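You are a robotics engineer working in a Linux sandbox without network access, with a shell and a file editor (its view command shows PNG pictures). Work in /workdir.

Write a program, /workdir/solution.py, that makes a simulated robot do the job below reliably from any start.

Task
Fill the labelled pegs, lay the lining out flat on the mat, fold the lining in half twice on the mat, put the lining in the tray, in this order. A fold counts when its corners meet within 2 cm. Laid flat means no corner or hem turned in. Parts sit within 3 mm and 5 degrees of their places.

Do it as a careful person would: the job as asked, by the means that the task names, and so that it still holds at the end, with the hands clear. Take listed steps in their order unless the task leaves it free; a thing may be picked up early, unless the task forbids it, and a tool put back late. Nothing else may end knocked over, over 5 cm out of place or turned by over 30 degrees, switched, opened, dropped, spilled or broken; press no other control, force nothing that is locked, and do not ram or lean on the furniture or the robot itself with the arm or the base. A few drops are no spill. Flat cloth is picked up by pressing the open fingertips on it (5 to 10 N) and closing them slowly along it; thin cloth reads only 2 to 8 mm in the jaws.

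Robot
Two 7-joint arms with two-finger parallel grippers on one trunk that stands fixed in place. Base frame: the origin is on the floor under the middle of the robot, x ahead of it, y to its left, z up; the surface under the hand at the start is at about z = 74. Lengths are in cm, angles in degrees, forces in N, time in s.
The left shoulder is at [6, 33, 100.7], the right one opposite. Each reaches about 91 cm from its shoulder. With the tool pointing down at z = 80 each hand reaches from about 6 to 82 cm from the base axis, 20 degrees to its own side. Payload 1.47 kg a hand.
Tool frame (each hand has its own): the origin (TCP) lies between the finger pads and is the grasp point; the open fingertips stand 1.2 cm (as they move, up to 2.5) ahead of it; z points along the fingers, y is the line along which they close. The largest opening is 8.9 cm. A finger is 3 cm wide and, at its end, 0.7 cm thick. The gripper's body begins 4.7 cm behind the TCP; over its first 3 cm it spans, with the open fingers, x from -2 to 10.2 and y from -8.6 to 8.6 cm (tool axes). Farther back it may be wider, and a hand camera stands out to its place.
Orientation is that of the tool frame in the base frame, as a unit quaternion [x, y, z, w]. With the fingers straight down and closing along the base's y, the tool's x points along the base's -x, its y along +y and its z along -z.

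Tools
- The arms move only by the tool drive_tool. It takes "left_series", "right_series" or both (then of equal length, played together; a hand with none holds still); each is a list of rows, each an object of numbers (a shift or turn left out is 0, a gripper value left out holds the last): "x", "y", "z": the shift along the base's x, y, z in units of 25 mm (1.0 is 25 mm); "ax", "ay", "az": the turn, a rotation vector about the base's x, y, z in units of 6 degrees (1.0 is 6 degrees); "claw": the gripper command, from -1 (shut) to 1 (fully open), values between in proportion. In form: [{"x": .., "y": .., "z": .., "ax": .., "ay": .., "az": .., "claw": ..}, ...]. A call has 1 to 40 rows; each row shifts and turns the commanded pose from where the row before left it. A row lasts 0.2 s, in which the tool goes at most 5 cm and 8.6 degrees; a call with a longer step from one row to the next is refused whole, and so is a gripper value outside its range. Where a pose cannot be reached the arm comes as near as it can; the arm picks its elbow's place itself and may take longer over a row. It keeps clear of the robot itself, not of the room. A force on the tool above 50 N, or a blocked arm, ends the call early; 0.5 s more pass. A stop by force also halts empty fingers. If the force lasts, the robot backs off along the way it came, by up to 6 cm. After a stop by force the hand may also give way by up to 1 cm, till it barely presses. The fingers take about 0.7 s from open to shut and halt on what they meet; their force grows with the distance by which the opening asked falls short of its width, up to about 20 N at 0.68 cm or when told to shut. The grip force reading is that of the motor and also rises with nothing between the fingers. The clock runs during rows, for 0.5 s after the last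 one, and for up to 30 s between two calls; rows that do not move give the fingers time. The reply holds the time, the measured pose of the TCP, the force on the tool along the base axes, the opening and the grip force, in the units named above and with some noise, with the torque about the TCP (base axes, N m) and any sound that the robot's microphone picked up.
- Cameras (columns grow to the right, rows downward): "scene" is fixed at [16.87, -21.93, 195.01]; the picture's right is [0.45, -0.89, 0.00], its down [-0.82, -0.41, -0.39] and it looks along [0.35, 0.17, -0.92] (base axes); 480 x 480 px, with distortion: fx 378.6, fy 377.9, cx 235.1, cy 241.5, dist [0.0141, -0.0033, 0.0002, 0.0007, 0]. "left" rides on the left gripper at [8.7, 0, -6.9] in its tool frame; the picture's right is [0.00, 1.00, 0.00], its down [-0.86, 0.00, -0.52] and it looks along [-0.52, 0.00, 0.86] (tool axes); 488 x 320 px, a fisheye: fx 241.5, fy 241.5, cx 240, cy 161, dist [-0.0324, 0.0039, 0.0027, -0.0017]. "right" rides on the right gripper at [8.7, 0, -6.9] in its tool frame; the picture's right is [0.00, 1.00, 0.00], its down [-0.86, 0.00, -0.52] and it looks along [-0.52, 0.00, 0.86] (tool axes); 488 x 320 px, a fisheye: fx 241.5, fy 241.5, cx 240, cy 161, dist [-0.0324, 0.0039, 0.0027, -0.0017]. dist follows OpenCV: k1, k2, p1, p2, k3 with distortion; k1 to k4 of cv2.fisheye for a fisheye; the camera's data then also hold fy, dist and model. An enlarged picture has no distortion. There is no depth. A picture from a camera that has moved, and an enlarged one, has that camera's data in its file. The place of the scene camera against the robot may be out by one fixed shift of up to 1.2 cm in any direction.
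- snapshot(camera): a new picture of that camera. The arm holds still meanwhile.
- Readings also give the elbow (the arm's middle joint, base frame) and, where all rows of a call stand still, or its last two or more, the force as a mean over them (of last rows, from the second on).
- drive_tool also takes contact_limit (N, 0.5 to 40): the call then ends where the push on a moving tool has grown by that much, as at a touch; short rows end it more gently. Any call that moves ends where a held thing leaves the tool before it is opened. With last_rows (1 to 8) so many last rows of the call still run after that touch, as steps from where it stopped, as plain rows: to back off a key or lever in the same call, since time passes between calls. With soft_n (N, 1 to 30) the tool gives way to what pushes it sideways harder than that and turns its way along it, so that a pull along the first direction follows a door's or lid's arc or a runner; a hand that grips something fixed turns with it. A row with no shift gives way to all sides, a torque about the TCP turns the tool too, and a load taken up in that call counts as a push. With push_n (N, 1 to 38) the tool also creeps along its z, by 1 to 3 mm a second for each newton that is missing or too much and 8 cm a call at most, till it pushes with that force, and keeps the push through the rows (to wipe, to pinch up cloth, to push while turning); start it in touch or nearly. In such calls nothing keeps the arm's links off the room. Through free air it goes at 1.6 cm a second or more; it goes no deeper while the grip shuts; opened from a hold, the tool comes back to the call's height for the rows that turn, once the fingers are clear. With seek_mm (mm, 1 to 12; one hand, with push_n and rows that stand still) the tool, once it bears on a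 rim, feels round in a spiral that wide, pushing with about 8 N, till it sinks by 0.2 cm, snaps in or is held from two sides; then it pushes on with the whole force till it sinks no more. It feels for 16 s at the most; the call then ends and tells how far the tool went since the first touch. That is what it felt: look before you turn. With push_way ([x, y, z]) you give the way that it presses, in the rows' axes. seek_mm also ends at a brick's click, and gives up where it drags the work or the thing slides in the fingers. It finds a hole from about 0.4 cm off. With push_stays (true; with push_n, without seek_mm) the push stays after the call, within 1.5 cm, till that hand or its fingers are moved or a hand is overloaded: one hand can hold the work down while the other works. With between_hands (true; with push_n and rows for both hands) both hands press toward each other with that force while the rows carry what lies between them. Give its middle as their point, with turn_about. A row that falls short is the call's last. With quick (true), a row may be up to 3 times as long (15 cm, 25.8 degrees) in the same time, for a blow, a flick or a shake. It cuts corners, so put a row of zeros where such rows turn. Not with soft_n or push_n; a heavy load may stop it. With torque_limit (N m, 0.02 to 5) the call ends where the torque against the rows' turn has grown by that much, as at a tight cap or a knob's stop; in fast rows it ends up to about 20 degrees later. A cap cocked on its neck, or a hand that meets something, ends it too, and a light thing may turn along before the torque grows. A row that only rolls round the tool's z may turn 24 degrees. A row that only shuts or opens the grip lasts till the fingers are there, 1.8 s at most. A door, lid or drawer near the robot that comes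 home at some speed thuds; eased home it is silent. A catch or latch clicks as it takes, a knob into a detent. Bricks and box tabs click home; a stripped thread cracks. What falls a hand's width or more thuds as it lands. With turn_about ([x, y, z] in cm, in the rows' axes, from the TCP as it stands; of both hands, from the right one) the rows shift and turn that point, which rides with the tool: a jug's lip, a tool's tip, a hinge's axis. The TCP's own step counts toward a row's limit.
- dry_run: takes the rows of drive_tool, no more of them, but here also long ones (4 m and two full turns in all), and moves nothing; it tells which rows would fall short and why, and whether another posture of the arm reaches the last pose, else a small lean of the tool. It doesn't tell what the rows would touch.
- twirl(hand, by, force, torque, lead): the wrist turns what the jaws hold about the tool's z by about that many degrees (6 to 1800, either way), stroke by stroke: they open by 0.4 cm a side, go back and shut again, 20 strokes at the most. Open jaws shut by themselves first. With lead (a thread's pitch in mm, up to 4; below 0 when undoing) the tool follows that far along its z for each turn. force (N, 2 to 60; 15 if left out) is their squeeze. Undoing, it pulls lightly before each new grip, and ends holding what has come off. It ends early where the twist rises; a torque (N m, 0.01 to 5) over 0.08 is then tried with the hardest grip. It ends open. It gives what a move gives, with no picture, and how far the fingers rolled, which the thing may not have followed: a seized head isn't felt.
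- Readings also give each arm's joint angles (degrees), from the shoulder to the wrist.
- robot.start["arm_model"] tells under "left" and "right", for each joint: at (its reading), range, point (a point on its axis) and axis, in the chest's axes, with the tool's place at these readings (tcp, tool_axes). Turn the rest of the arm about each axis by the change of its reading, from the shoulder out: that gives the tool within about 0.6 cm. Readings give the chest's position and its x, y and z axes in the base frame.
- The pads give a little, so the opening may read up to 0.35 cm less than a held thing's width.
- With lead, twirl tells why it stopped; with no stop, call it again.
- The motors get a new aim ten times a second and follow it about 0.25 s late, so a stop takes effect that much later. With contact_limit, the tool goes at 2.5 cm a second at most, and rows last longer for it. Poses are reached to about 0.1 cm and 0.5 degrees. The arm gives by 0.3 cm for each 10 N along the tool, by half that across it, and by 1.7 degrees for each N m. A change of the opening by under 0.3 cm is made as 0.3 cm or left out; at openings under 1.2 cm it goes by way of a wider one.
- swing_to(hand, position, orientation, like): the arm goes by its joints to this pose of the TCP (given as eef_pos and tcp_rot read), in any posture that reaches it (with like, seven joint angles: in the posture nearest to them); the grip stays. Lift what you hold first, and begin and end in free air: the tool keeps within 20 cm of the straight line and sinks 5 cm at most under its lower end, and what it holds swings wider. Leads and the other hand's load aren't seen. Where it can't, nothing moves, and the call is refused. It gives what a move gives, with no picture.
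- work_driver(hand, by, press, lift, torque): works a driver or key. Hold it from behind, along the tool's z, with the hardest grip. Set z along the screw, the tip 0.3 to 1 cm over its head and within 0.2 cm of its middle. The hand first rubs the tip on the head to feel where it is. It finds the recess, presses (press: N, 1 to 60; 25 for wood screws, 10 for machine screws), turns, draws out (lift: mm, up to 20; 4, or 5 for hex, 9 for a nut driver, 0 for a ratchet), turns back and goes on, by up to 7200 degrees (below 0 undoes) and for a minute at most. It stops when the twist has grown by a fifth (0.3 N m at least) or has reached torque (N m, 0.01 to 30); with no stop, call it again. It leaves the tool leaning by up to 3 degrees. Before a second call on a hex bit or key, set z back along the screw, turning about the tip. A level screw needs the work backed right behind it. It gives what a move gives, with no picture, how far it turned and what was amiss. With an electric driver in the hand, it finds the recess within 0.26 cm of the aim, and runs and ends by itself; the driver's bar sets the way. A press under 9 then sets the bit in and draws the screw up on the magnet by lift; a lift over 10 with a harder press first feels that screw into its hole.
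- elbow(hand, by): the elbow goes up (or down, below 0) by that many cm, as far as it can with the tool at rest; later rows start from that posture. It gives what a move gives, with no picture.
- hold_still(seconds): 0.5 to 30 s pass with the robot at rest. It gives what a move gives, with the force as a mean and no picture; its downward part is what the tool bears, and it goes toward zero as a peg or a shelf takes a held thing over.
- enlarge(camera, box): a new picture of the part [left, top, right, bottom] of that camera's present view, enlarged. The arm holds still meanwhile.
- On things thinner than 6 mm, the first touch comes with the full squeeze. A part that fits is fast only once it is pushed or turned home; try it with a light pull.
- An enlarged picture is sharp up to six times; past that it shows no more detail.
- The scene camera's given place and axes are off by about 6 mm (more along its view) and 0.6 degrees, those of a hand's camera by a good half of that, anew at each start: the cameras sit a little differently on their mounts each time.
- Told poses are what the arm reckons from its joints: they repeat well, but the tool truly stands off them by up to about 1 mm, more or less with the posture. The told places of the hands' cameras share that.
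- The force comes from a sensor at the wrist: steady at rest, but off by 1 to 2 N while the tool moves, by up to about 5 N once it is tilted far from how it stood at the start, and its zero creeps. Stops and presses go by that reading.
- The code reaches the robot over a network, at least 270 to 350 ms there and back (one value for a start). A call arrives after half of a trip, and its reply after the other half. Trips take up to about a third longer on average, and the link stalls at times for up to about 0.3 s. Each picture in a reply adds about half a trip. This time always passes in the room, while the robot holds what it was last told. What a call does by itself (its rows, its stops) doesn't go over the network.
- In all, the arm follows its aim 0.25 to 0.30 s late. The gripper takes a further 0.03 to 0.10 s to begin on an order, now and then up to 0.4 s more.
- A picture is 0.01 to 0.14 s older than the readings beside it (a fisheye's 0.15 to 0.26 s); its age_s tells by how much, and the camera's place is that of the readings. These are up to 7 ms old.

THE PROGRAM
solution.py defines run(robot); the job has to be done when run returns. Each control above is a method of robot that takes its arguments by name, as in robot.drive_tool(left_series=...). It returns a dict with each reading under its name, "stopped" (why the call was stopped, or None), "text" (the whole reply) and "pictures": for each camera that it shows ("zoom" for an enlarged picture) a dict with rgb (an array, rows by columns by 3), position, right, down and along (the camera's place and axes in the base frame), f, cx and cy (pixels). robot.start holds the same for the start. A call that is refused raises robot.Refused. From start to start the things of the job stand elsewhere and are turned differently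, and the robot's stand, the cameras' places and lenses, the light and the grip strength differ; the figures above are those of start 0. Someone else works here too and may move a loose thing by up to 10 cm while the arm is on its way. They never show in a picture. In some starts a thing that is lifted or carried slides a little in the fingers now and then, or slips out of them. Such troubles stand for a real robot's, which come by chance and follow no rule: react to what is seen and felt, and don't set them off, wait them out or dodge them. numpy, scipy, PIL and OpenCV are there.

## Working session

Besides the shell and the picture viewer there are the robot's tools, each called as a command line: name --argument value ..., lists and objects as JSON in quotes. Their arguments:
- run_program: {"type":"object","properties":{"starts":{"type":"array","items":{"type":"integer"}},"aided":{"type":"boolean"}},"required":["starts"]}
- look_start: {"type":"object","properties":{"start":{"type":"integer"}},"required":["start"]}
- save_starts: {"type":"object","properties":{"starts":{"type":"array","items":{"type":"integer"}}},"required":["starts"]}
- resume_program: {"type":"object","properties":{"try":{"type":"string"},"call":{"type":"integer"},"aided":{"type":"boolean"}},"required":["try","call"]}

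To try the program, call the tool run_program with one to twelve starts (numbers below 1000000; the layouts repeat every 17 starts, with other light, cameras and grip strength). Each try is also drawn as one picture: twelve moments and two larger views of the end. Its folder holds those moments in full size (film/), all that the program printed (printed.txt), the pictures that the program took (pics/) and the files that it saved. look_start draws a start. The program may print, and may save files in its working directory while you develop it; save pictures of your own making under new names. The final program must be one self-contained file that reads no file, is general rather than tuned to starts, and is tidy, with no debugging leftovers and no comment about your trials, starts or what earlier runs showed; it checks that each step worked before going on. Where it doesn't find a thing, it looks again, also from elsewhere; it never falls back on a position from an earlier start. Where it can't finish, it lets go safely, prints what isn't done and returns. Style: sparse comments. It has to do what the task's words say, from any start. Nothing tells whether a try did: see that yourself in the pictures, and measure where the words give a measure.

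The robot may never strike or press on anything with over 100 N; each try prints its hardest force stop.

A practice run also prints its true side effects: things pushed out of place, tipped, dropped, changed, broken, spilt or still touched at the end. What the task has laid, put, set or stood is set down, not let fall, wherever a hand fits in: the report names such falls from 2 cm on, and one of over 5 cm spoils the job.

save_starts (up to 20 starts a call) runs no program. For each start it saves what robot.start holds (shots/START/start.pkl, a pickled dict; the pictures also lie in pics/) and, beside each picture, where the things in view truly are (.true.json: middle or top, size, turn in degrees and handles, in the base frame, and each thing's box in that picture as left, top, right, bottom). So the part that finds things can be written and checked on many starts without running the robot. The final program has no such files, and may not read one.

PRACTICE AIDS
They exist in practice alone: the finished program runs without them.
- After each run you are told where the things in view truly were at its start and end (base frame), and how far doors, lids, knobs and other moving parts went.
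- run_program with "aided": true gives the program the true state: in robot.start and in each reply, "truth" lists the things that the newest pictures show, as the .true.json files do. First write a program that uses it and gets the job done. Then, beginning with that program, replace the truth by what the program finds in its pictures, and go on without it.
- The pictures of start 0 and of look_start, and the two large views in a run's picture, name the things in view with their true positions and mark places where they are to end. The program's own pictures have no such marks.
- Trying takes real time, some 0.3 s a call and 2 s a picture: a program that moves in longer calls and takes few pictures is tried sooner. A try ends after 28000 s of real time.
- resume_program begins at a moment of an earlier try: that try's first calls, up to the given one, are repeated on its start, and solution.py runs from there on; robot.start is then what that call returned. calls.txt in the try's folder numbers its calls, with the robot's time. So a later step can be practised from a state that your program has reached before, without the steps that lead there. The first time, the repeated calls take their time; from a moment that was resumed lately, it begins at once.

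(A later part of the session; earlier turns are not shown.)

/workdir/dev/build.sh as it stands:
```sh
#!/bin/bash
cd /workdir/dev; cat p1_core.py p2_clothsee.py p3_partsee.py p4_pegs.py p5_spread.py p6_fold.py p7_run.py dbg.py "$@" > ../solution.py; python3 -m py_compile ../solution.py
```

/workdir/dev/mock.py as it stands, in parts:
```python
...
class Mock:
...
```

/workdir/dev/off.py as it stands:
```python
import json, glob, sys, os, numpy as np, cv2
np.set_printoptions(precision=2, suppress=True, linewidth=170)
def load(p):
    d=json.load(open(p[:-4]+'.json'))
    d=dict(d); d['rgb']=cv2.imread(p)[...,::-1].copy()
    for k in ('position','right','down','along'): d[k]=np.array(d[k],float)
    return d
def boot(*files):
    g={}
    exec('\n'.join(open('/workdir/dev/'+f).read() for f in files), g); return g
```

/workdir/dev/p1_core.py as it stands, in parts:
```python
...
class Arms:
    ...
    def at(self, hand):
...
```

```bash
cd /workdir/dev; cat mock.py t6.py
```

```text
"""A kinematic stand-in for the robot with drawn pictures, to catch slips in the code."""
import sys, pickle, traceback, copy; sys.path.insert(0,'/workdir/dev')
from off import *
from scipy.spatial.transform import Rotation as R
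class Mock:
    class Refused(Exception): pass
    def __init__(s, g, poly):
        s.g=g; s.poly=np.array(poly,float); s.t=0
        s.cam=load('/workdir/start0/pics/000_left.png')
        s.P={h:g['REST'][h][:3].copy() for h in g['HANDS']}; s.R={h:g['axes_of'](g['REST'][h]) for h in g['HANDS']}
        s.yaw={h:g['REST'][h][3] for h in g['HANDS']}; s.w={h:8.9 for h in g['HANDS']}
        s.start=s.read()
    def read(s):
        o=dict(time_s=round(s.t,1),stopped=None,text='')
        for h in s.P:
            o[h+'_eef_pos']=s.P[h].tolist(); o[h+'_tcp_rot']=R.from_matrix(s.R[h]).as_quat().tolist()
            o[h+'_grip_width']=max(s.w[h],0.3); o[h+'_finger_force']=0; o[h+'_wrist_force']=[0,0,0]; o[h+'_elbow']=[0,0,130]
            j=(s.yaw[h]-s.g['middle_yaw'](h,s.P[h]))*s.g['SIDE'][h]
            if abs(j)>176: print('   J7',h,round(j),s.P[h],round(s.yaw[h]))
            o[h+'_joint angles']=[0]*6+[j]
        return o
    def drive_tool(s,left_series=None,right_series=None,**k):
        assert not(left_series and right_series) or len(left_series)==len(right_series)
        for h,rows in (('left',left_series),('right',right_series)):
            for r in rows or []:
                d=np.array([r.get(c,0) for c in 'xyz'])*2.5; a=np.array([r.get('a'+c,0) for c in 'xyz'])*6
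                assert np.linalg.norm(d)<=5 and np.linalg.norm(a)<=8.6,(d,a)
                s.P[h]=s.P[h]+d; s.R[h]=R.from_rotvec(a,degrees=True).as_matrix()@s.R[h]; s.yaw[h]+=a[2]
                if 'claw' in r: assert abs(r['claw'])<=1; s.w[h]=(r['claw']+1)*4.45
        s.t+=0.2*len(left_series or right_series)+0.8
        return s.read()
    def elbow(s,**k): return s.read()
    def snapshot(s,camera):
        p=dict(s.cam); A=s.R[camera]
        p['position']=s.P[camera]+A@[8.7,0,-6.9]; p['right']=A@[0,1,0]; p['down']=A@[-.857,0,-.515]; p['along']=A@[-.515,0,.857]
        px=np.stack(np.meshgrid(np.arange(488),np.arange(320)),-1).astype(float)
        xy=s.g['on_level'](p,px,74.2)[...,:2]
        rgb=np.zeros((320,488,3),np.uint8); rgb[:]=(72,105,91); rgb[xy[...,1]>44]=(200,190,180)
        rgb[(abs(xy-[41.5,-42])<[15,12.5]).all(-1)]=(60,80,160)
        rgb[s.inside(xy)]=(220,190,40); p['rgb']=rgb
        return dict(s.read(),pictures={camera:p})
    def inside(s,xy):
        m=np.zeros((1500,2000),np.uint8); cv2.fillPoly(m,[np.round((s.poly+[20,100])[:,::-1]*10).astype(np.int32)],1)
        i=np.clip(np.round((xy+[20,100])*10),0,[1499,1999]).astype(int); return m[i[...,0],i[...,1]]>0
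    def enlarge(s,camera,box):
        o=s.snapshot(camera); o['pictures']={'zoom':o['pictures'][camera]}; return o
import sys; sys.path.insert(0,'/workdir/dev')
from mock import *
g=boot('p1_core.py','p2_clothsee.py','p3_partsee.py','p4_pegs.py','p5_spread.py','p6_fold.py')
g.update(log=lambda *a: print('    ',*a) if '-v' in sys.argv else None, rep=lambda *a:None, truth=lambda *a:None, short=lambda c:'')
SQ=g['SQUARE']; home=np.array([40,-5.5])
def rect(c,a,b,ang=0): return c+(SQ*[a/2,b/2])@[g['heading'](ang),g['heading'](ang+90)]
def test(name,poly,f):
    m=Mock(g,poly); a=g['Arms'](m)
    try: f(a); print(name,'ok',round(m.t))
    except g['Failed'] as e: print(name,'Failed:',e,round(m.t))
    except Exception: print(name,'CRASH'); traceback.print_exc()
def sh(a): return g['Sheet'](g['survey'](a,home))
flat=rect(home,32.4,39.6)
test('flat',flat,lambda a:g['lay_flat'](a,home))
for n in ('comb','stretch','wipe'): test(n,flat,lambda a:g[n](a,home,sh(a)))
for k in range(4): test(f'brush{k}',flat,lambda a:g['brush'](a,sh(a),np.int64(k)))
test('turn',flat,lambda a:g['turn'](a,home,sh(a),-90))
test('turn2',rect(home,39.6,32.4),lambda a:g['turn'](a,home,sh(a),-90))
test('comb2',rect(home,39.6,32.4),lambda a:g['comb'](a,home,sh(a)))
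for ang in (-40,30): test(f'align{ang}',rect(home,30,36,ang),lambda a:(lambda s:g['turn'](a,home,s,-s.slant))(sh(a)))
test('fetch',rect(np.array([38,-30]),16,20),lambda a:g['fetch'](a,home,g['survey'](a,home)))
test('open',rect(home,20,34),lambda a:g['open_out'](a,home,g['survey'](a,home),[]))
test('fold1',flat,lambda a:g['fold_first'](a,home))
test('edge',flat,lambda a:print(g['find_edge'](a,home)))
test('fold2',rect(np.array([45,46+2.6-19.8]),16.2,39.6),lambda a:g['fold_second'](a,home,46))
test('tray',rect(np.array([45,46+2.6-9.9]),16.2,19.8),lambda a:g['put_in_tray'](a,46))
```

```bash
cd /workdir/dev; sed -i "s/o\[h+'_grip_width'\]=max(s.w\[h\],0.3)/o[h+'_grip_width']=max(s.w[h],0.45)/" mock.py
cat > t13.py <<'EOF'
import sys; sys.path.insert(0,'/workdir/dev')
from mock import *
g=boot('p1_core.py','p2_clothsee.py','p3_partsee.py','p4_pegs.py','p5_spread.py','p6_fold.py')
g.update(log=lambda *a: print('    ',*a) if '-v' in sys.argv else None, rep=lambda a,tag='',hands=None: print('   ',tag,[a.at(h).round(1).tolist() for h in (hands or [])]) if '-v' in sys.argv else None, truth=lambda *a:None, short=lambda c:'')
SQ=g['SQUARE']; home=np.array([40,-5.5])
def rect(c,a,b,ang=0): return c+(SQ*[a/2,b/2])@[g['heading'](ang),g['heading'](ang+90)]
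def test(name,poly,f):
    m=Mock(g,poly); a=g['Arms'](m)
    try: f(a); print(name,'ok',round(m.t))
    except g['Failed'] as e: print(name,'Failed:',e,round(m.t))
    except Exception: print(name,'CRASH'); traceback.print_exc()
def sh(a): return g['Sheet'](g['survey'](a,home))
flat=rect(home,32.4,39.6)
g['CURLED']=-1
test('settle',flat,lambda a:g['settle_corners'](a,sh(a)))
test('tray',rect(np.array([45,46+2.6-9.9]),16.2,19.8),lambda a:g['put_in_tray'](a,46))
EOF
python3 t13.py -v 2>&1 | cut -c1-220 | head -120; cat p3_partsee.py | head -134
```

```text
       share 0.994 lack [ 0.09 -0.    0.09  0.46] skew 0.0 hem 0.1 spread ['+0.1/92/0.05', '+0.2/88/0.05', '+0.2/88/0.05', '+0.1/92/0.05'] 0
    CLOSE []
       close 0 0.09/90/0.03 [ 23.73 -25.31] (2.35, 0.9)
    stroked [[25.4, -23.7, 76.8, -225.2, 0.0, -0.0]]
    pleated [[25.4, -23.7, 76.8, -225.2, 0.0, -0.0]]
    uncurled [[25.4, -23.7, 81.8, -225.2, 0.0, -0.0]]
    CLOSE []
       close 0 0.09/90/0.03 [ 23.73 -25.31] (2.1, 1.2)
    stroked [[25.2, -23.8, 76.8, -225.2, 0.0, -0.0]]
    pleated [[25.2, -23.8, 76.8, -225.2, 0.0, -0.0]]
    uncurled [[25.2, -23.8, 81.8, -225.2, 0.0, -0.0]]
    CLOSE []
       close 0 0.09/90/0.03 [ 23.73 -25.31] (2.7, 1.2)
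    stroked [[25.6, -23.4, 76.8, -225.2, 0.0, -0.0]]
    pleated [[25.6, -23.4, 76.8, -225.2, 0.0, -0.0]]
    uncurled [[25.6, -23.4, 81.8, -225.2, 0.0, -0.0]]
    CLOSE []
       close 0 0.09/90/0.03 [ 23.73 -25.31] None
    CLOSE []
       close 1 0.08/90/0.03 [ 56.25 -25.31] (2.35, 0.9)
    stroked [[54.6, -23.7, 76.8, -315.0, -0.0, -0.0]]
    pleated [[54.6, -23.7, 76.8, -315.0, -0.0, -0.0]]
    uncurled [[54.6, -23.7, 81.8, -315.0, -0.0, -0.0]]
    CLOSE []
       close 1 0.08/90/0.03 [ 56.25 -25.31] (2.1, 1.2)
    stroked [[54.8, -23.8, 76.8, -315.0, -0.0, -0.0]]
    pleated [[54.8, -23.8, 76.8, -315.0, -0.0, -0.0]]
    uncurled [[54.8, -23.8, 81.8, -315.0, -0.0, -0.0]]
    CLOSE []
       close 1 0.08/90/0.03 [ 56.25 -25.31] (2.7, 1.2)
    stroked [[54.3, -23.4, 76.8, -315.0, -0.0, -0.0]]
    pleated [[54.3, -23.4, 76.8, -315.0, -0.0, -0.0]]
    uncurled [[54.3, -23.4, 81.8, -315.0, -0.0, -0.0]]
    CLOSE []
       close 1 0.08/90/0.03 [ 56.25 -25.31] None
    CLOSE []
       close 3 0.13/90/0.03 [23.73 14.31] (2.35, 0.9)
    stroked [[25.4, 12.7, 76.8, 225.2, -0.0, -0.0]]
    pleated [[25.4, 12.7, 76.8, 225.2, -0.0, -0.0]]
    uncurled [[25.4, 12.7, 81.8, 225.2, -0.0, -0.0]]
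    CLOSE []
       close 3 0.13/90/0.03 [23.73 14.31] (2.1, 1.2)
    stroked [[25.2, 12.8, 76.8, 225.2, 0.0, 0.0]]
    pleated [[25.2, 12.8, 76.8, 225.2, 0.0, 0.0]]
    uncurled [[25.2, 12.8, 81.8, 225.2, 0.0, 0.0]]
    CLOSE []
       close 3 0.13/90/0.03 [23.73 14.31] (2.7, 1.2)
    stroked [[25.6, 12.4, 76.8, 225.2, 0.0, 0.0]]
    pleated [[25.6, 12.4, 76.8, 225.2, 0.0, 0.0]]
    uncurled [[25.6, 12.4, 81.8, 225.2, 0.0, 0.0]]
    CLOSE []
       close 3 0.13/90/0.03 [23.73 14.31] None
    CLOSE []
       close 2 0.06/90/0.03 [56.25 14.32] (2.35, 0.9)
    stroked [[54.6, 12.7, 76.8, 315.0, -0.0, 0.0]]
    pleated [[54.6, 12.7, 76.8, 315.0, -0.0, 0.0]]
    uncurled [[54.6, 12.7, 81.8, 315.0, -0.0, 0.0]]
    CLOSE []
       close 2 0.06/90/0.03 [56.25 14.32] (2.1, 1.2)
    stroked [[54.8, 12.8, 76.8, 315.0, -0.0, 0.0]]
    pleated [[54.8, 12.8, 76.8, 315.0, -0.0, 0.0]]
    uncurled [[54.8, 12.8, 81.8, 315.0, -0.0, 0.0]]
    CLOSE []
       close 2 0.06/90/0.03 [56.25 14.32] (2.7, 1.2)
    stroked [[54.3, 12.4, 76.8, 315.0, -0.0, 0.0]]
    pleated [[54.3, 12.4, 76.8, 315.0, -0.0, 0.0]]
    uncurled [[54.3, 12.4, 81.8, 315.0, -0.0, 0.0]]
    CLOSE []
       close 2 0.06/90/0.03 [56.25 14.32] None
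settle ok 277
     CHECK [-0.04 -0.17 -0.12 -0.1 ] 0.0
    dragged [[45.0, 39.5, 76.9, 180.0, 0.0, 0.0]]
     piece [[36.89 28.89] [53.01 28.79] [53.17 48.51] [36.95 48.51]] [16.12 19.72 16.22 19.62] end [45.06 48.64]
    before [[45.1, 53.9, 74.6, 179.7, -0.4, -75.0]]
    faces [[45.1, 48.9, 74.5, 179.7, -0.4, -75.0]]
   J7 right -178 [ 38. -62. 104.] -45
    hung [[45.0, 33.6, 96.1, 179.7, -0.0, -0.0]]
   J7 right -178 [ 38. -62. 104.] -45
    trailing [[37.5, -21.3, 82.2, 180.0, -0.0, 16.0]]
   J7 right -178 [ 38. -62. 104.] -45
    laid [[37.5, -36.4, 78.4, 180.0, 0.0, -20.0]]
     [ 37.53 -36.35  78.36 180.     0.   -20.  ] [0, 0, 0, 0, 0, 0, np.float64(59.90274116503353)]
   J7 right -178 [ 38. -62. 104.] -45
   J7 right -178 [ 38. -62. 104.] -45
   J7 right -178 [ 38. -62. 104.] -45
tray Failed: the lining is not in view 78


# ---------------------------------------------------------------- seeing the parts, the pegs and the board

DECK, PEG_TOP, PEG_RING = TABLE + 2.8, TABLE + 5.0, 1.3
FAR_LIMIT = 58.5
PARTS = {"black": dict(name="roll of webbing", radius=2.8, height=2.5, core=0.875),
         "teal": dict(name="roll of binding", radius=2.6, height=2.0, core=0.875),
         "red": dict(name="spool of thread", radius=1.7, height=5.0, core=1.7)}


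class Plan:
    """A picture redrawn as seen from straight above, on one level, with its colours sorted."""

    def __init__(self, picture, middle, half, z, cell=0.1, light=135):
        self.picture, self.z, self.cell = picture, z, cell
        ticks = np.arange(-half, half + cell / 2, cell)
        self.grid = np.stack(np.meshgrid(middle[0] + ticks, middle[1] + ticks, indexing="ij"), -1)
        image = self.sample(self.grid)
        hue, sat, val = hsv_of(image)
        self.masks = dict(white=image.min(-1) > light,
                          red=((hue > 330) | (hue < 10)) & (sat > 0.42) & (val > 0.15),
                          teal=(hue > 170) & (hue < 205) & (sat > 0.42),
                          black=(sat < 0.3) & (val > 0.02) & (val < 0.4),
                          green=(hue > 120) & (hue < 175) & (sat > 0.18),
                          blue=(hue > 208) & (hue < 250) & (sat > 0.28),
                          wood=(hue > 12) & (hue < 42) & (sat > 0.18) & (sat < 0.56) & (val > 0.36))
        self.near = self.grid[..., 0] < FAR_LIMIT

    def sample(self, points):
        spots = project(self.picture, np.dstack([points, np.full(points.shape[:2], self.z)])).astype(np.float32)
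        return cv2.remap(self.picture["image"], spots[..., 0], spots[..., 1], cv2.INTER_LINEAR)

    def share(self, colour, inner, outer):
        """For each place, how much of a ring round it has this colour."""
        ticks = np.arange(-round(outer / self.cell), round(outer / self.cell) + 1) * self.cell
        radius = np.hypot(*np.meshgrid(ticks, ticks))
        ring = ((radius >= inner) & (radius <= outer)).astype(np.float32)
        return cv2.filter2D(self.masks[colour].astype(np.float32), -1, ring / ring.sum(),
                            borderType=cv2.BORDER_CONSTANT)

    def best(self, score, least):
        score = score * self.near
        return self.grid[np.unravel_index(score.argmax(), score.shape)] if score.max() > least else None

    def circle(self, middle, radius):
        """The middle of the bright circle's outer edge, found from a guess."""
        ways = heading(np.arange(0, 360, 6)).T
        for span in (0.4, 0.25):
            radii = radius + np.linspace(-span, span, 41)
            light = self.sample(middle + ways[:, None] * radii[None, :, None]).min(-1)
            fall = -ndimage.gaussian_filter1d(light, 2.5, axis=1, order=1)
            clear = fall.max(1) > 0.5 * np.percentile(fall.max(1), 75)
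            edge = (middle + ways * radii[fall.argmax(1), None])[clear]
            if len(edge) < 12:
                break
            fit = optimize.least_squares(lambda c: np.linalg.norm(edge - c[:2], axis=1) - c[2], [*middle, radius],
                                         loss="cauchy", f_scale=0.03).x
            middle, radius = fit[:2], fit[2]
        return middle

    def blobs(self, colour, least):
        """The points of each patch of this colour that covers so many square cm, the largest first."""
        mask = ndimage.binary_opening(self.masks[colour] & self.near, iterations=max(1, round(0.3 / self.cell)))
        labels, _ = ndimage.label(mask)
        counts = np.bincount(labels[mask], minlength=2)
        return [self.grid[labels == k] for k in np.argsort(-counts) if counts[k] * self.cell ** 2 > least]


def box_round(points):
    """Middle, direction of the long side, and the two sides of the smallest box round these points."""
    middle, sides, angle = cv2.minAreaRect(points.astype(np.float32))
    return np.array(middle), angle + (90.0 if sides[0] < sides[1] else 0.0), max(sides), min(sides)


def find_top(picture, colour, near, half, top, light=135):
    """The middle of an upright part's top face, which is taken to be at this height."""
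    plan = Plan(picture, near, half + 3, top, light=light)
    score = 1 - plan.share("white", 0, 0.3)
    if colour == "red":
        score *= plan.share("white", 0.75, 1.45) * (1 - plan.share("white", 2.1, 2.7))
    else:
        score *= np.minimum(plan.share("white", 0.55, 0.85) * 1.6, 1) * plan.share(colour, 1.2, 2.1)
    middle = plan.best(score, 0.7 if colour == "red" else 0.4)
    return None if middle is None else plan.circle(middle, PARTS[colour]["core"])


def find_part(picture, colour, near, half, floor):
    """A part's place and, for a spool on its side, the direction of its axis."""
    middle = find_top(picture, colour, near, half, floor + PARTS[colour]["height"])
    if middle is not None:
        return dict(xy=middle, axis=None)
    thread = Plan(picture, near, half + 3, floor + 2.1).blobs("red", 8) if colour == "red" else []
    return dict(xy=thread[0].mean(0), axis=box_round(thread[0])[1]) if thread else None


def find_peg(picture, colour, near, half):
    """The foot of the empty peg on the disc of this colour."""
    plan = Plan(picture, near, half + 2.5, DECK)
    score = plan.share(colour, 0.5, 1.0) * plan.share("blue", 1.5, 2.3) ** 2
    middle = plan.best(score, 0.25)
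    return None if middle is None else plan.circle(middle, PEG_RING)


def under(picture):
    return on_level(picture, np.array([243.0, 110.0]), TABLE)[:2]


class Tray:
    """The tray and its empty pegs in one picture. Its own x runs from its middle towards the pegs."""

    def __init__(self, picture):
        patches = Plan(picture, under(picture), 32, DECK, 0.2).blobs("blue", 10)
        boxes = [box_round(np.vstack(patches[:count + 1])) for count in range(len(patches))]
        boxes = [box for box in boxes if abs(box[2] - 30) < 2.5 and abs(box[3] - 25) < 2.5]
        if not boxes:
            raise Failed("the tray is not in view")
        self.middle, yaw = boxes[0][:2]
        self.yaw = wrap(yaw, 180)
        self.axes = np.array([heading(self.yaw), heading(self.yaw + 90)])
        self.well = self.place(-3.8, 0)
        self.pegs = {}
        for colour, size in PARTS.items():
            xy = find_top(picture, colour, self.place(11.3, 0), 10, DECK + size["height"])
            if xy is None or min(length(xy - self.place(11.3, y)) for y in (-8.25, 0, 8.25)) > 0.9:
                self.pegs[colour] = find_peg(picture, colour, self.place(11.3, 0), 10)

    def place(self, x, y):
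        return self.middle + np.array([x, y]) @ self.axes

    def level(self, points):
        """The height of what lies under these points."""
        x, y = np.moveaxis((points - self.middle) @ self.axes.T, -1, 0)
        return np.where((abs(x) < 15.2) & (abs(y) < 12.7) & ((abs(x + 3.8) > 10.4) | (abs(y) > 11.8)), DECK, TABLE + 0.6)
```

```bash
cd /workdir/dev; cat p4_pegs.py
```

```text
# ---------------------------------------------------------------- filling the pegs

REST = {"left": pose([39, 28], 100, 10, [-16, 0]), "right": pose([46, -38], 102, -12, [-16, 0])}
PART_VIEWS = [("left", REST["left"]), ("right", pose([44, -10], 102, 0, [-16, 0])), ("right", REST["right"]),
              ("left", pose([52, 38], 104, 15, [-8, 0]))]
TRAY_VIEWS = [REST["right"], pose([50, -28], 106, -5, [-16, 0]), pose([48, -48], 106, -25, [-14, 5])]
POSTURE = [0, -5, 0, 115, 0, 90, -145]
SIGHT = 9.5
PEG_YAW = -40.0


def untwist(arms):
    """Swing each free arm back to its plain posture if its elbow or wrist has wandered."""
    for hand in HANDS:
        joints = arms.reading[hand + "_joint angles"]
        if hand not in arms.holding and max(abs(joints[2]), abs(joints[4])) > 50:
            goal = REST[hand] + [0, 0, 4, 25 * SIDE[hand], 0, 0]
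            arms.go({hand: goal, **parked(arms, [hand])})
            log('UNTWIST', hand, joints, arms.reading[hand + "_joint angles"])
            try:
                arms.call("swing_to", hand=hand, position=goal[:3].tolist(), like=POSTURE,
                          orientation=Rotation.from_matrix(axes_of(goal)).as_quat().tolist())
            except Failed as e:
                log('  ', e)
                arms.call("elbow", hand=hand, by=40)
            log('  now', arms.reading[hand + "_joint angles"], arms.at(hand), arms.reading['time_s'])


def parked(arms, busy):
    return {hand: REST[hand] for hand in HANDS if hand not in busy and hand not in arms.holding}


def look_from(arms, hand, view):
    untwist(arms)
    arms.go({hand: view, OTHER[hand]: REST[OTHER[hand]]}, widths={hand: FULL_OPEN})
    return arms.snap(hand)


def find_tray(arms):
    for view in TRAY_VIEWS:
        try:
            return Tray(look_from(arms, "right", view))
        except Failed:
            continue
    raise Failed("the tray is not in view")


def locate(arms, colour):
    """The part of this colour, and the others that the same picture shows."""
    for hand, view in PART_VIEWS:
        picture = look_from(arms, hand, view)
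        parts = {each: find_part(picture, each, under(picture), 24, TABLE + 0.6) for each in PARTS}
        if parts[colour]:
            return parts.pop(colour), {each: part for each, part in parts.items() if part}
    raise Failed(f"the {PARTS[colour]['name']} is not in view")


def grasps(arms, hand, colour, part, others, tray):
    """The poses in which this hand can take the part with its fingers clear of the tray, the best first."""
    xy, size = part["xy"], PARTS[colour]
    floor = float(tray.level(xy))
    if part["axis"] is None:
        z = floor + max(2.6, size["height"] - 1.6)
        poses = [pose(xy, z, middle_yaw(hand, xy) + turn) for turn in range(-165, 166, 5)]
    else:
        poses = [pose(xy, floor + 2.4, yaw, 15 * heading(yaw)) for yaw in yaw_choices(hand, xy, part["axis"])]
    prints = np.array([(x, side * (size["radius"] + y)) for x in (-1.5, 0, 1.5) for y in (0.5, 1.3, 2.1)
                       for side in (-1, 1)])

    def is_clear(p):
        return tray.level(xy + prints @ [heading(p[3]), heading(p[3] + 90)]).max() < max(p[2] - 2.3, floor + 0.1)

    def cost(p):
        camera, jaws = xy - 10 * heading(p[3]), (size["radius"] + 4) * heading(p[3] + 90)
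        room = min([gap_to_line(other["xy"], xy - jaws, xy + jaws) - 4.5 for other in others.values()] + [1.5])
        return -room + 0.2 * max(0, 20 - length(camera - SHOULDER[hand][:2])) + abs(p[3] - arms.at(hand)[3]) / 200

    return sorted((p for p in poses if reaches(hand, p) and is_clear(p)), key=cost)


def set_down(arms, hand, z):
    arms.move(hand, np.r_[arms.at(hand)[:2], z, arms.at(hand)[3:]], step=0.4, contact_limit=3)


def holds(arms, hand, colour):
    return abs(arms.width(hand) - 2 * PARTS[colour]["radius"]) < 0.7


def carry(arms, hand, colour, *poses):
    if arms.move(hand, *poses, step=3)["stopped"] or not holds(arms, hand, colour):
        raise Failed(f"the {PARTS[colour]['name']} slipped out")


def take(arms, hand, colour, grasp, rise):
    """Go down over the part with the jaws a little wider than it, grip it and lift it."""
    arms.move(hand, raised(grasp, 3.5))
    if arms.move(hand, grasp, step=0.5, contact_limit=4)["stopped"]:
        arms.lift([hand], 0.5)
    if arms.at(hand)[2] > grasp[2] + 1.3:
        raise Failed("something is under the fingers")
    arms.grip({hand: 2 * PARTS[colour]["radius"] - 1.2}, 4)
    arms.grip({hand: 0})
    carry(arms, hand, colour, raised(grasp, rise))


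def slide_clear(arms, xy, tray):
    """Draw a part away from the tray's walls with the fingertips on top of it."""
    way = unit(tray.well - xy) * (1 if max(abs(tray.axes @ (xy - tray.middle)) - [15, 12.5]) < 0 else -1)
    arms.go({"right": pose(xy, TABLE + 10, PEG_YAW), "left": REST["left"]}, widths={"right": 0})
    set_down(arms, "right", TABLE + 3.5)
    arms.play({"right": [{"x": way[0] / 4, "y": way[1] / 4}] * 8}, push_n=2)
    arms.lift(["right"], 8)


def stand_on_mat(arms, colour, tray):
    """Bring the part to a free spot that the right hand reaches, stand it there and return that spot."""
    part, others = locate(arms, colour)
    size = PARTS[colour]
    spot = np.array([41.0, max(-6.0, tray.middle[1] + 27)])
    hand = "left" if part["xy"][1] > spot[1] - 10 else "right"
    for _ in range(4):
        choices = grasps(arms, hand, colour, part, others, tray)
        if not choices and length(part["xy"] - tray.middle) < 24:
            slide_clear(arms, part["xy"], tray)
        for grasp in choices[::max(1, len(choices) // 6)][:3]:
            arms.go({hand: raised(grasp, 9), OTHER[hand]: REST[OTHER[hand]]}, widths={hand: 2 * size["radius"] + 2.6})
            if arms.is_at(hand, raised(grasp, 9)):
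                break
        else:
            raise Failed(f"the {size['name']} is out of reach")
        before, part = part, find_part(arms.snap(hand), colour, part["xy"], 11, float(tray.level(part["xy"])))
        if part is None:
            raise Failed(f"the {size['name']} has gone")
        lying = part["axis"] is not None
        if length(part["xy"] - before["xy"]) < 1.5 and lying == (before["axis"] is not None):
            break
    grasp[:2] = part["xy"]
    log('part', colour, part, grasp)
    standing = [other["xy"] for each, other in others.items() if each == "red" and other["axis"] is None]
    take(arms, hand, colour, grasp, 6.5 if any(gap_to_line(xy, part["xy"], spot) < 9 for xy in standing) else 4.2)
    rep(arms, 'taken', [hand])
    z = arms.at(hand)[2]
    if lying:
        yaw = middle_yaw(hand, spot) + 90 * SIDE[hand]
        carry(arms, hand, colour, pose(spot, z, yaw, 15 * heading(yaw)), pose(spot, TABLE + 5, yaw, -75 * heading(yaw)))
    else:
        yaw = min(yaw_choices(hand, spot, grasp[3], 30, 160), key=lambda y: abs(y - grasp[3]))
        carry(arms, hand, colour, pose(spot, z, yaw), pose(spot, grasp[2] + 1, yaw))
    rep(arms, 'carried', [hand]); log(arms.at(hand), arms.reading[hand + '_joint angles'])
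    set_down(arms, hand, TABLE + 1.8)
    rep(arms, 'set', [hand])
    arms.grip({hand: 2 * size["radius"] + 2.6}, 2)
    arms.lift([hand], 9)
    if lying:
        arms.move(hand, pose(spot, 92, yaw))
    return spot


def sight(arms, xy, z, find):
    """Bring the right hand straight over what `find` shows; the same view each time cancels the camera's errors."""
    for _ in range(3):
        arms.go({"right": pose(xy, z + SIGHT, PEG_YAW), "left": REST["left"]})
        picture = arms.snap("right")
        before, xy = xy, find(picture, xy)
        if xy is None:
            break
        if length(xy - before) < 1.2:
            return xy, picture
    raise Failed("it is not where it was seen")


def put_on_peg(arms, colour, spot, tray):
    size = PARTS[colour]
    top = TABLE + size["height"]
    if tray.pegs[colour] is None:
        raise Failed(f"the peg for the {size['name']} is hidden")
    xy, _ = sight(arms, spot, top, lambda picture, near: find_top(picture, colour, near, 11, top))
    grasp = pose(xy, max(TABLE + 2.6, top - 1), PEG_YAW)
    arms.grip({"right": 2 * size["radius"] + 2.6})
    take(arms, "right", colour, grasp, 4.2)
    rep(arms, 'regrip', ['right'])
    carry(arms, "right", colour, pose(tray.place(0, 0), grasp[2] + 4.2, PEG_YAW),
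          pose(tray.pegs[colour] + 5 * unit(tray.middle - tray.pegs[colour]), DECK + SIGHT, PEG_YAW))
    peg, picture = sight(arms, tray.pegs[colour], DECK, lambda picture, near: find_peg(picture, colour, near, 11))
    here, across = arms.at("right"), heading(PEG_YAW + 90)
    held = find_top(picture, colour, here[:2], 0.5, here[2] + top - grasp[2], 80) if colour != "red" else None
    if held is not None:
        arms.squint = (held - here[:2]) @ across
    log('squint', held is not None, round(arms.squint * 10, 1))
    seat = pose(peg - arms.squint * across, grasp[2] + DECK - TABLE, PEG_YAW)
    carry(arms, "right", colour, raised(seat, PEG_TOP - DECK + 1.2))
    set_down(arms, "right", seat[2] - 1)
    log('over seat', round(arms.at('right')[2] - seat[2], 2), arms.force('right'))
    for options in (dict(push_n=8), dict(push_n=6, seek_mm=5)):
        if arms.at("right")[2] > seat[2] + (1.4 if "seek_mm" in options else 0.2):
            arms.play({"right": [{}] * 8}, **options)
            log(options, 'over seat', round(arms.at('right')[2] - seat[2], 2), arms.force('right'))
    if arms.at("right")[2] > seat[2] + 1.4:
        carry(arms, "right", colour, raised(arms.at("right"), 1.5), pose(tray.middle, seat[2] + 3, PEG_YAW),
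              pose(spot, grasp[2] + 4.2, PEG_YAW))
        raise Failed(f"the {size['name']} does not go on its peg")
    arms.grip({"right": 2 * size["radius"] + 1.6}, 2)
    arms.lift(["right"], 7)


def let_go(arms):
    """Set down whatever the hands hold, open them and raise them."""
    for hand in HANDS:
        if arms.reading[hand + "_finger_force"] > 5 and arms.width(hand) > 1.5:
            set_down(arms, hand, TABLE + 1.8)
        arms.grip({hand: min(FULL_OPEN, arms.width(hand) + 2.5)})
        arms.lift([hand], max(0.0, 88 - arms.at(hand)[2]))


def fill_pegs(arms):
    tries = dict.fromkeys(PARTS, 10)
    while True:
        tray = find_tray(arms)
        colour = next((colour for colour in tray.pegs if tries[colour]), None)
        if colour is None:
            break
        tries[colour] -= 1
        try:
            put_on_peg(arms, colour, stand_on_mat(arms, colour, tray), tray)
        except Failed as trouble:
            log('TROUBLE', trouble)
            let_go(arms)
    if tray.pegs:
        raise Failed("not on the pegs: " + ", ".join(PARTS[colour]["name"] for colour in tray.pegs))
    return tray
```

```bash
cd /workdir/dev; sed -i 's/^ASIDE = .*/ASIDE = pose([38, -62], 104, -60)/' p6_fold.py; python3 t13.py 2>&1 | tail -5; ./build.sh e43.py
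```

```text
settle ok 277
tray Failed: the lining is not in view 78
```

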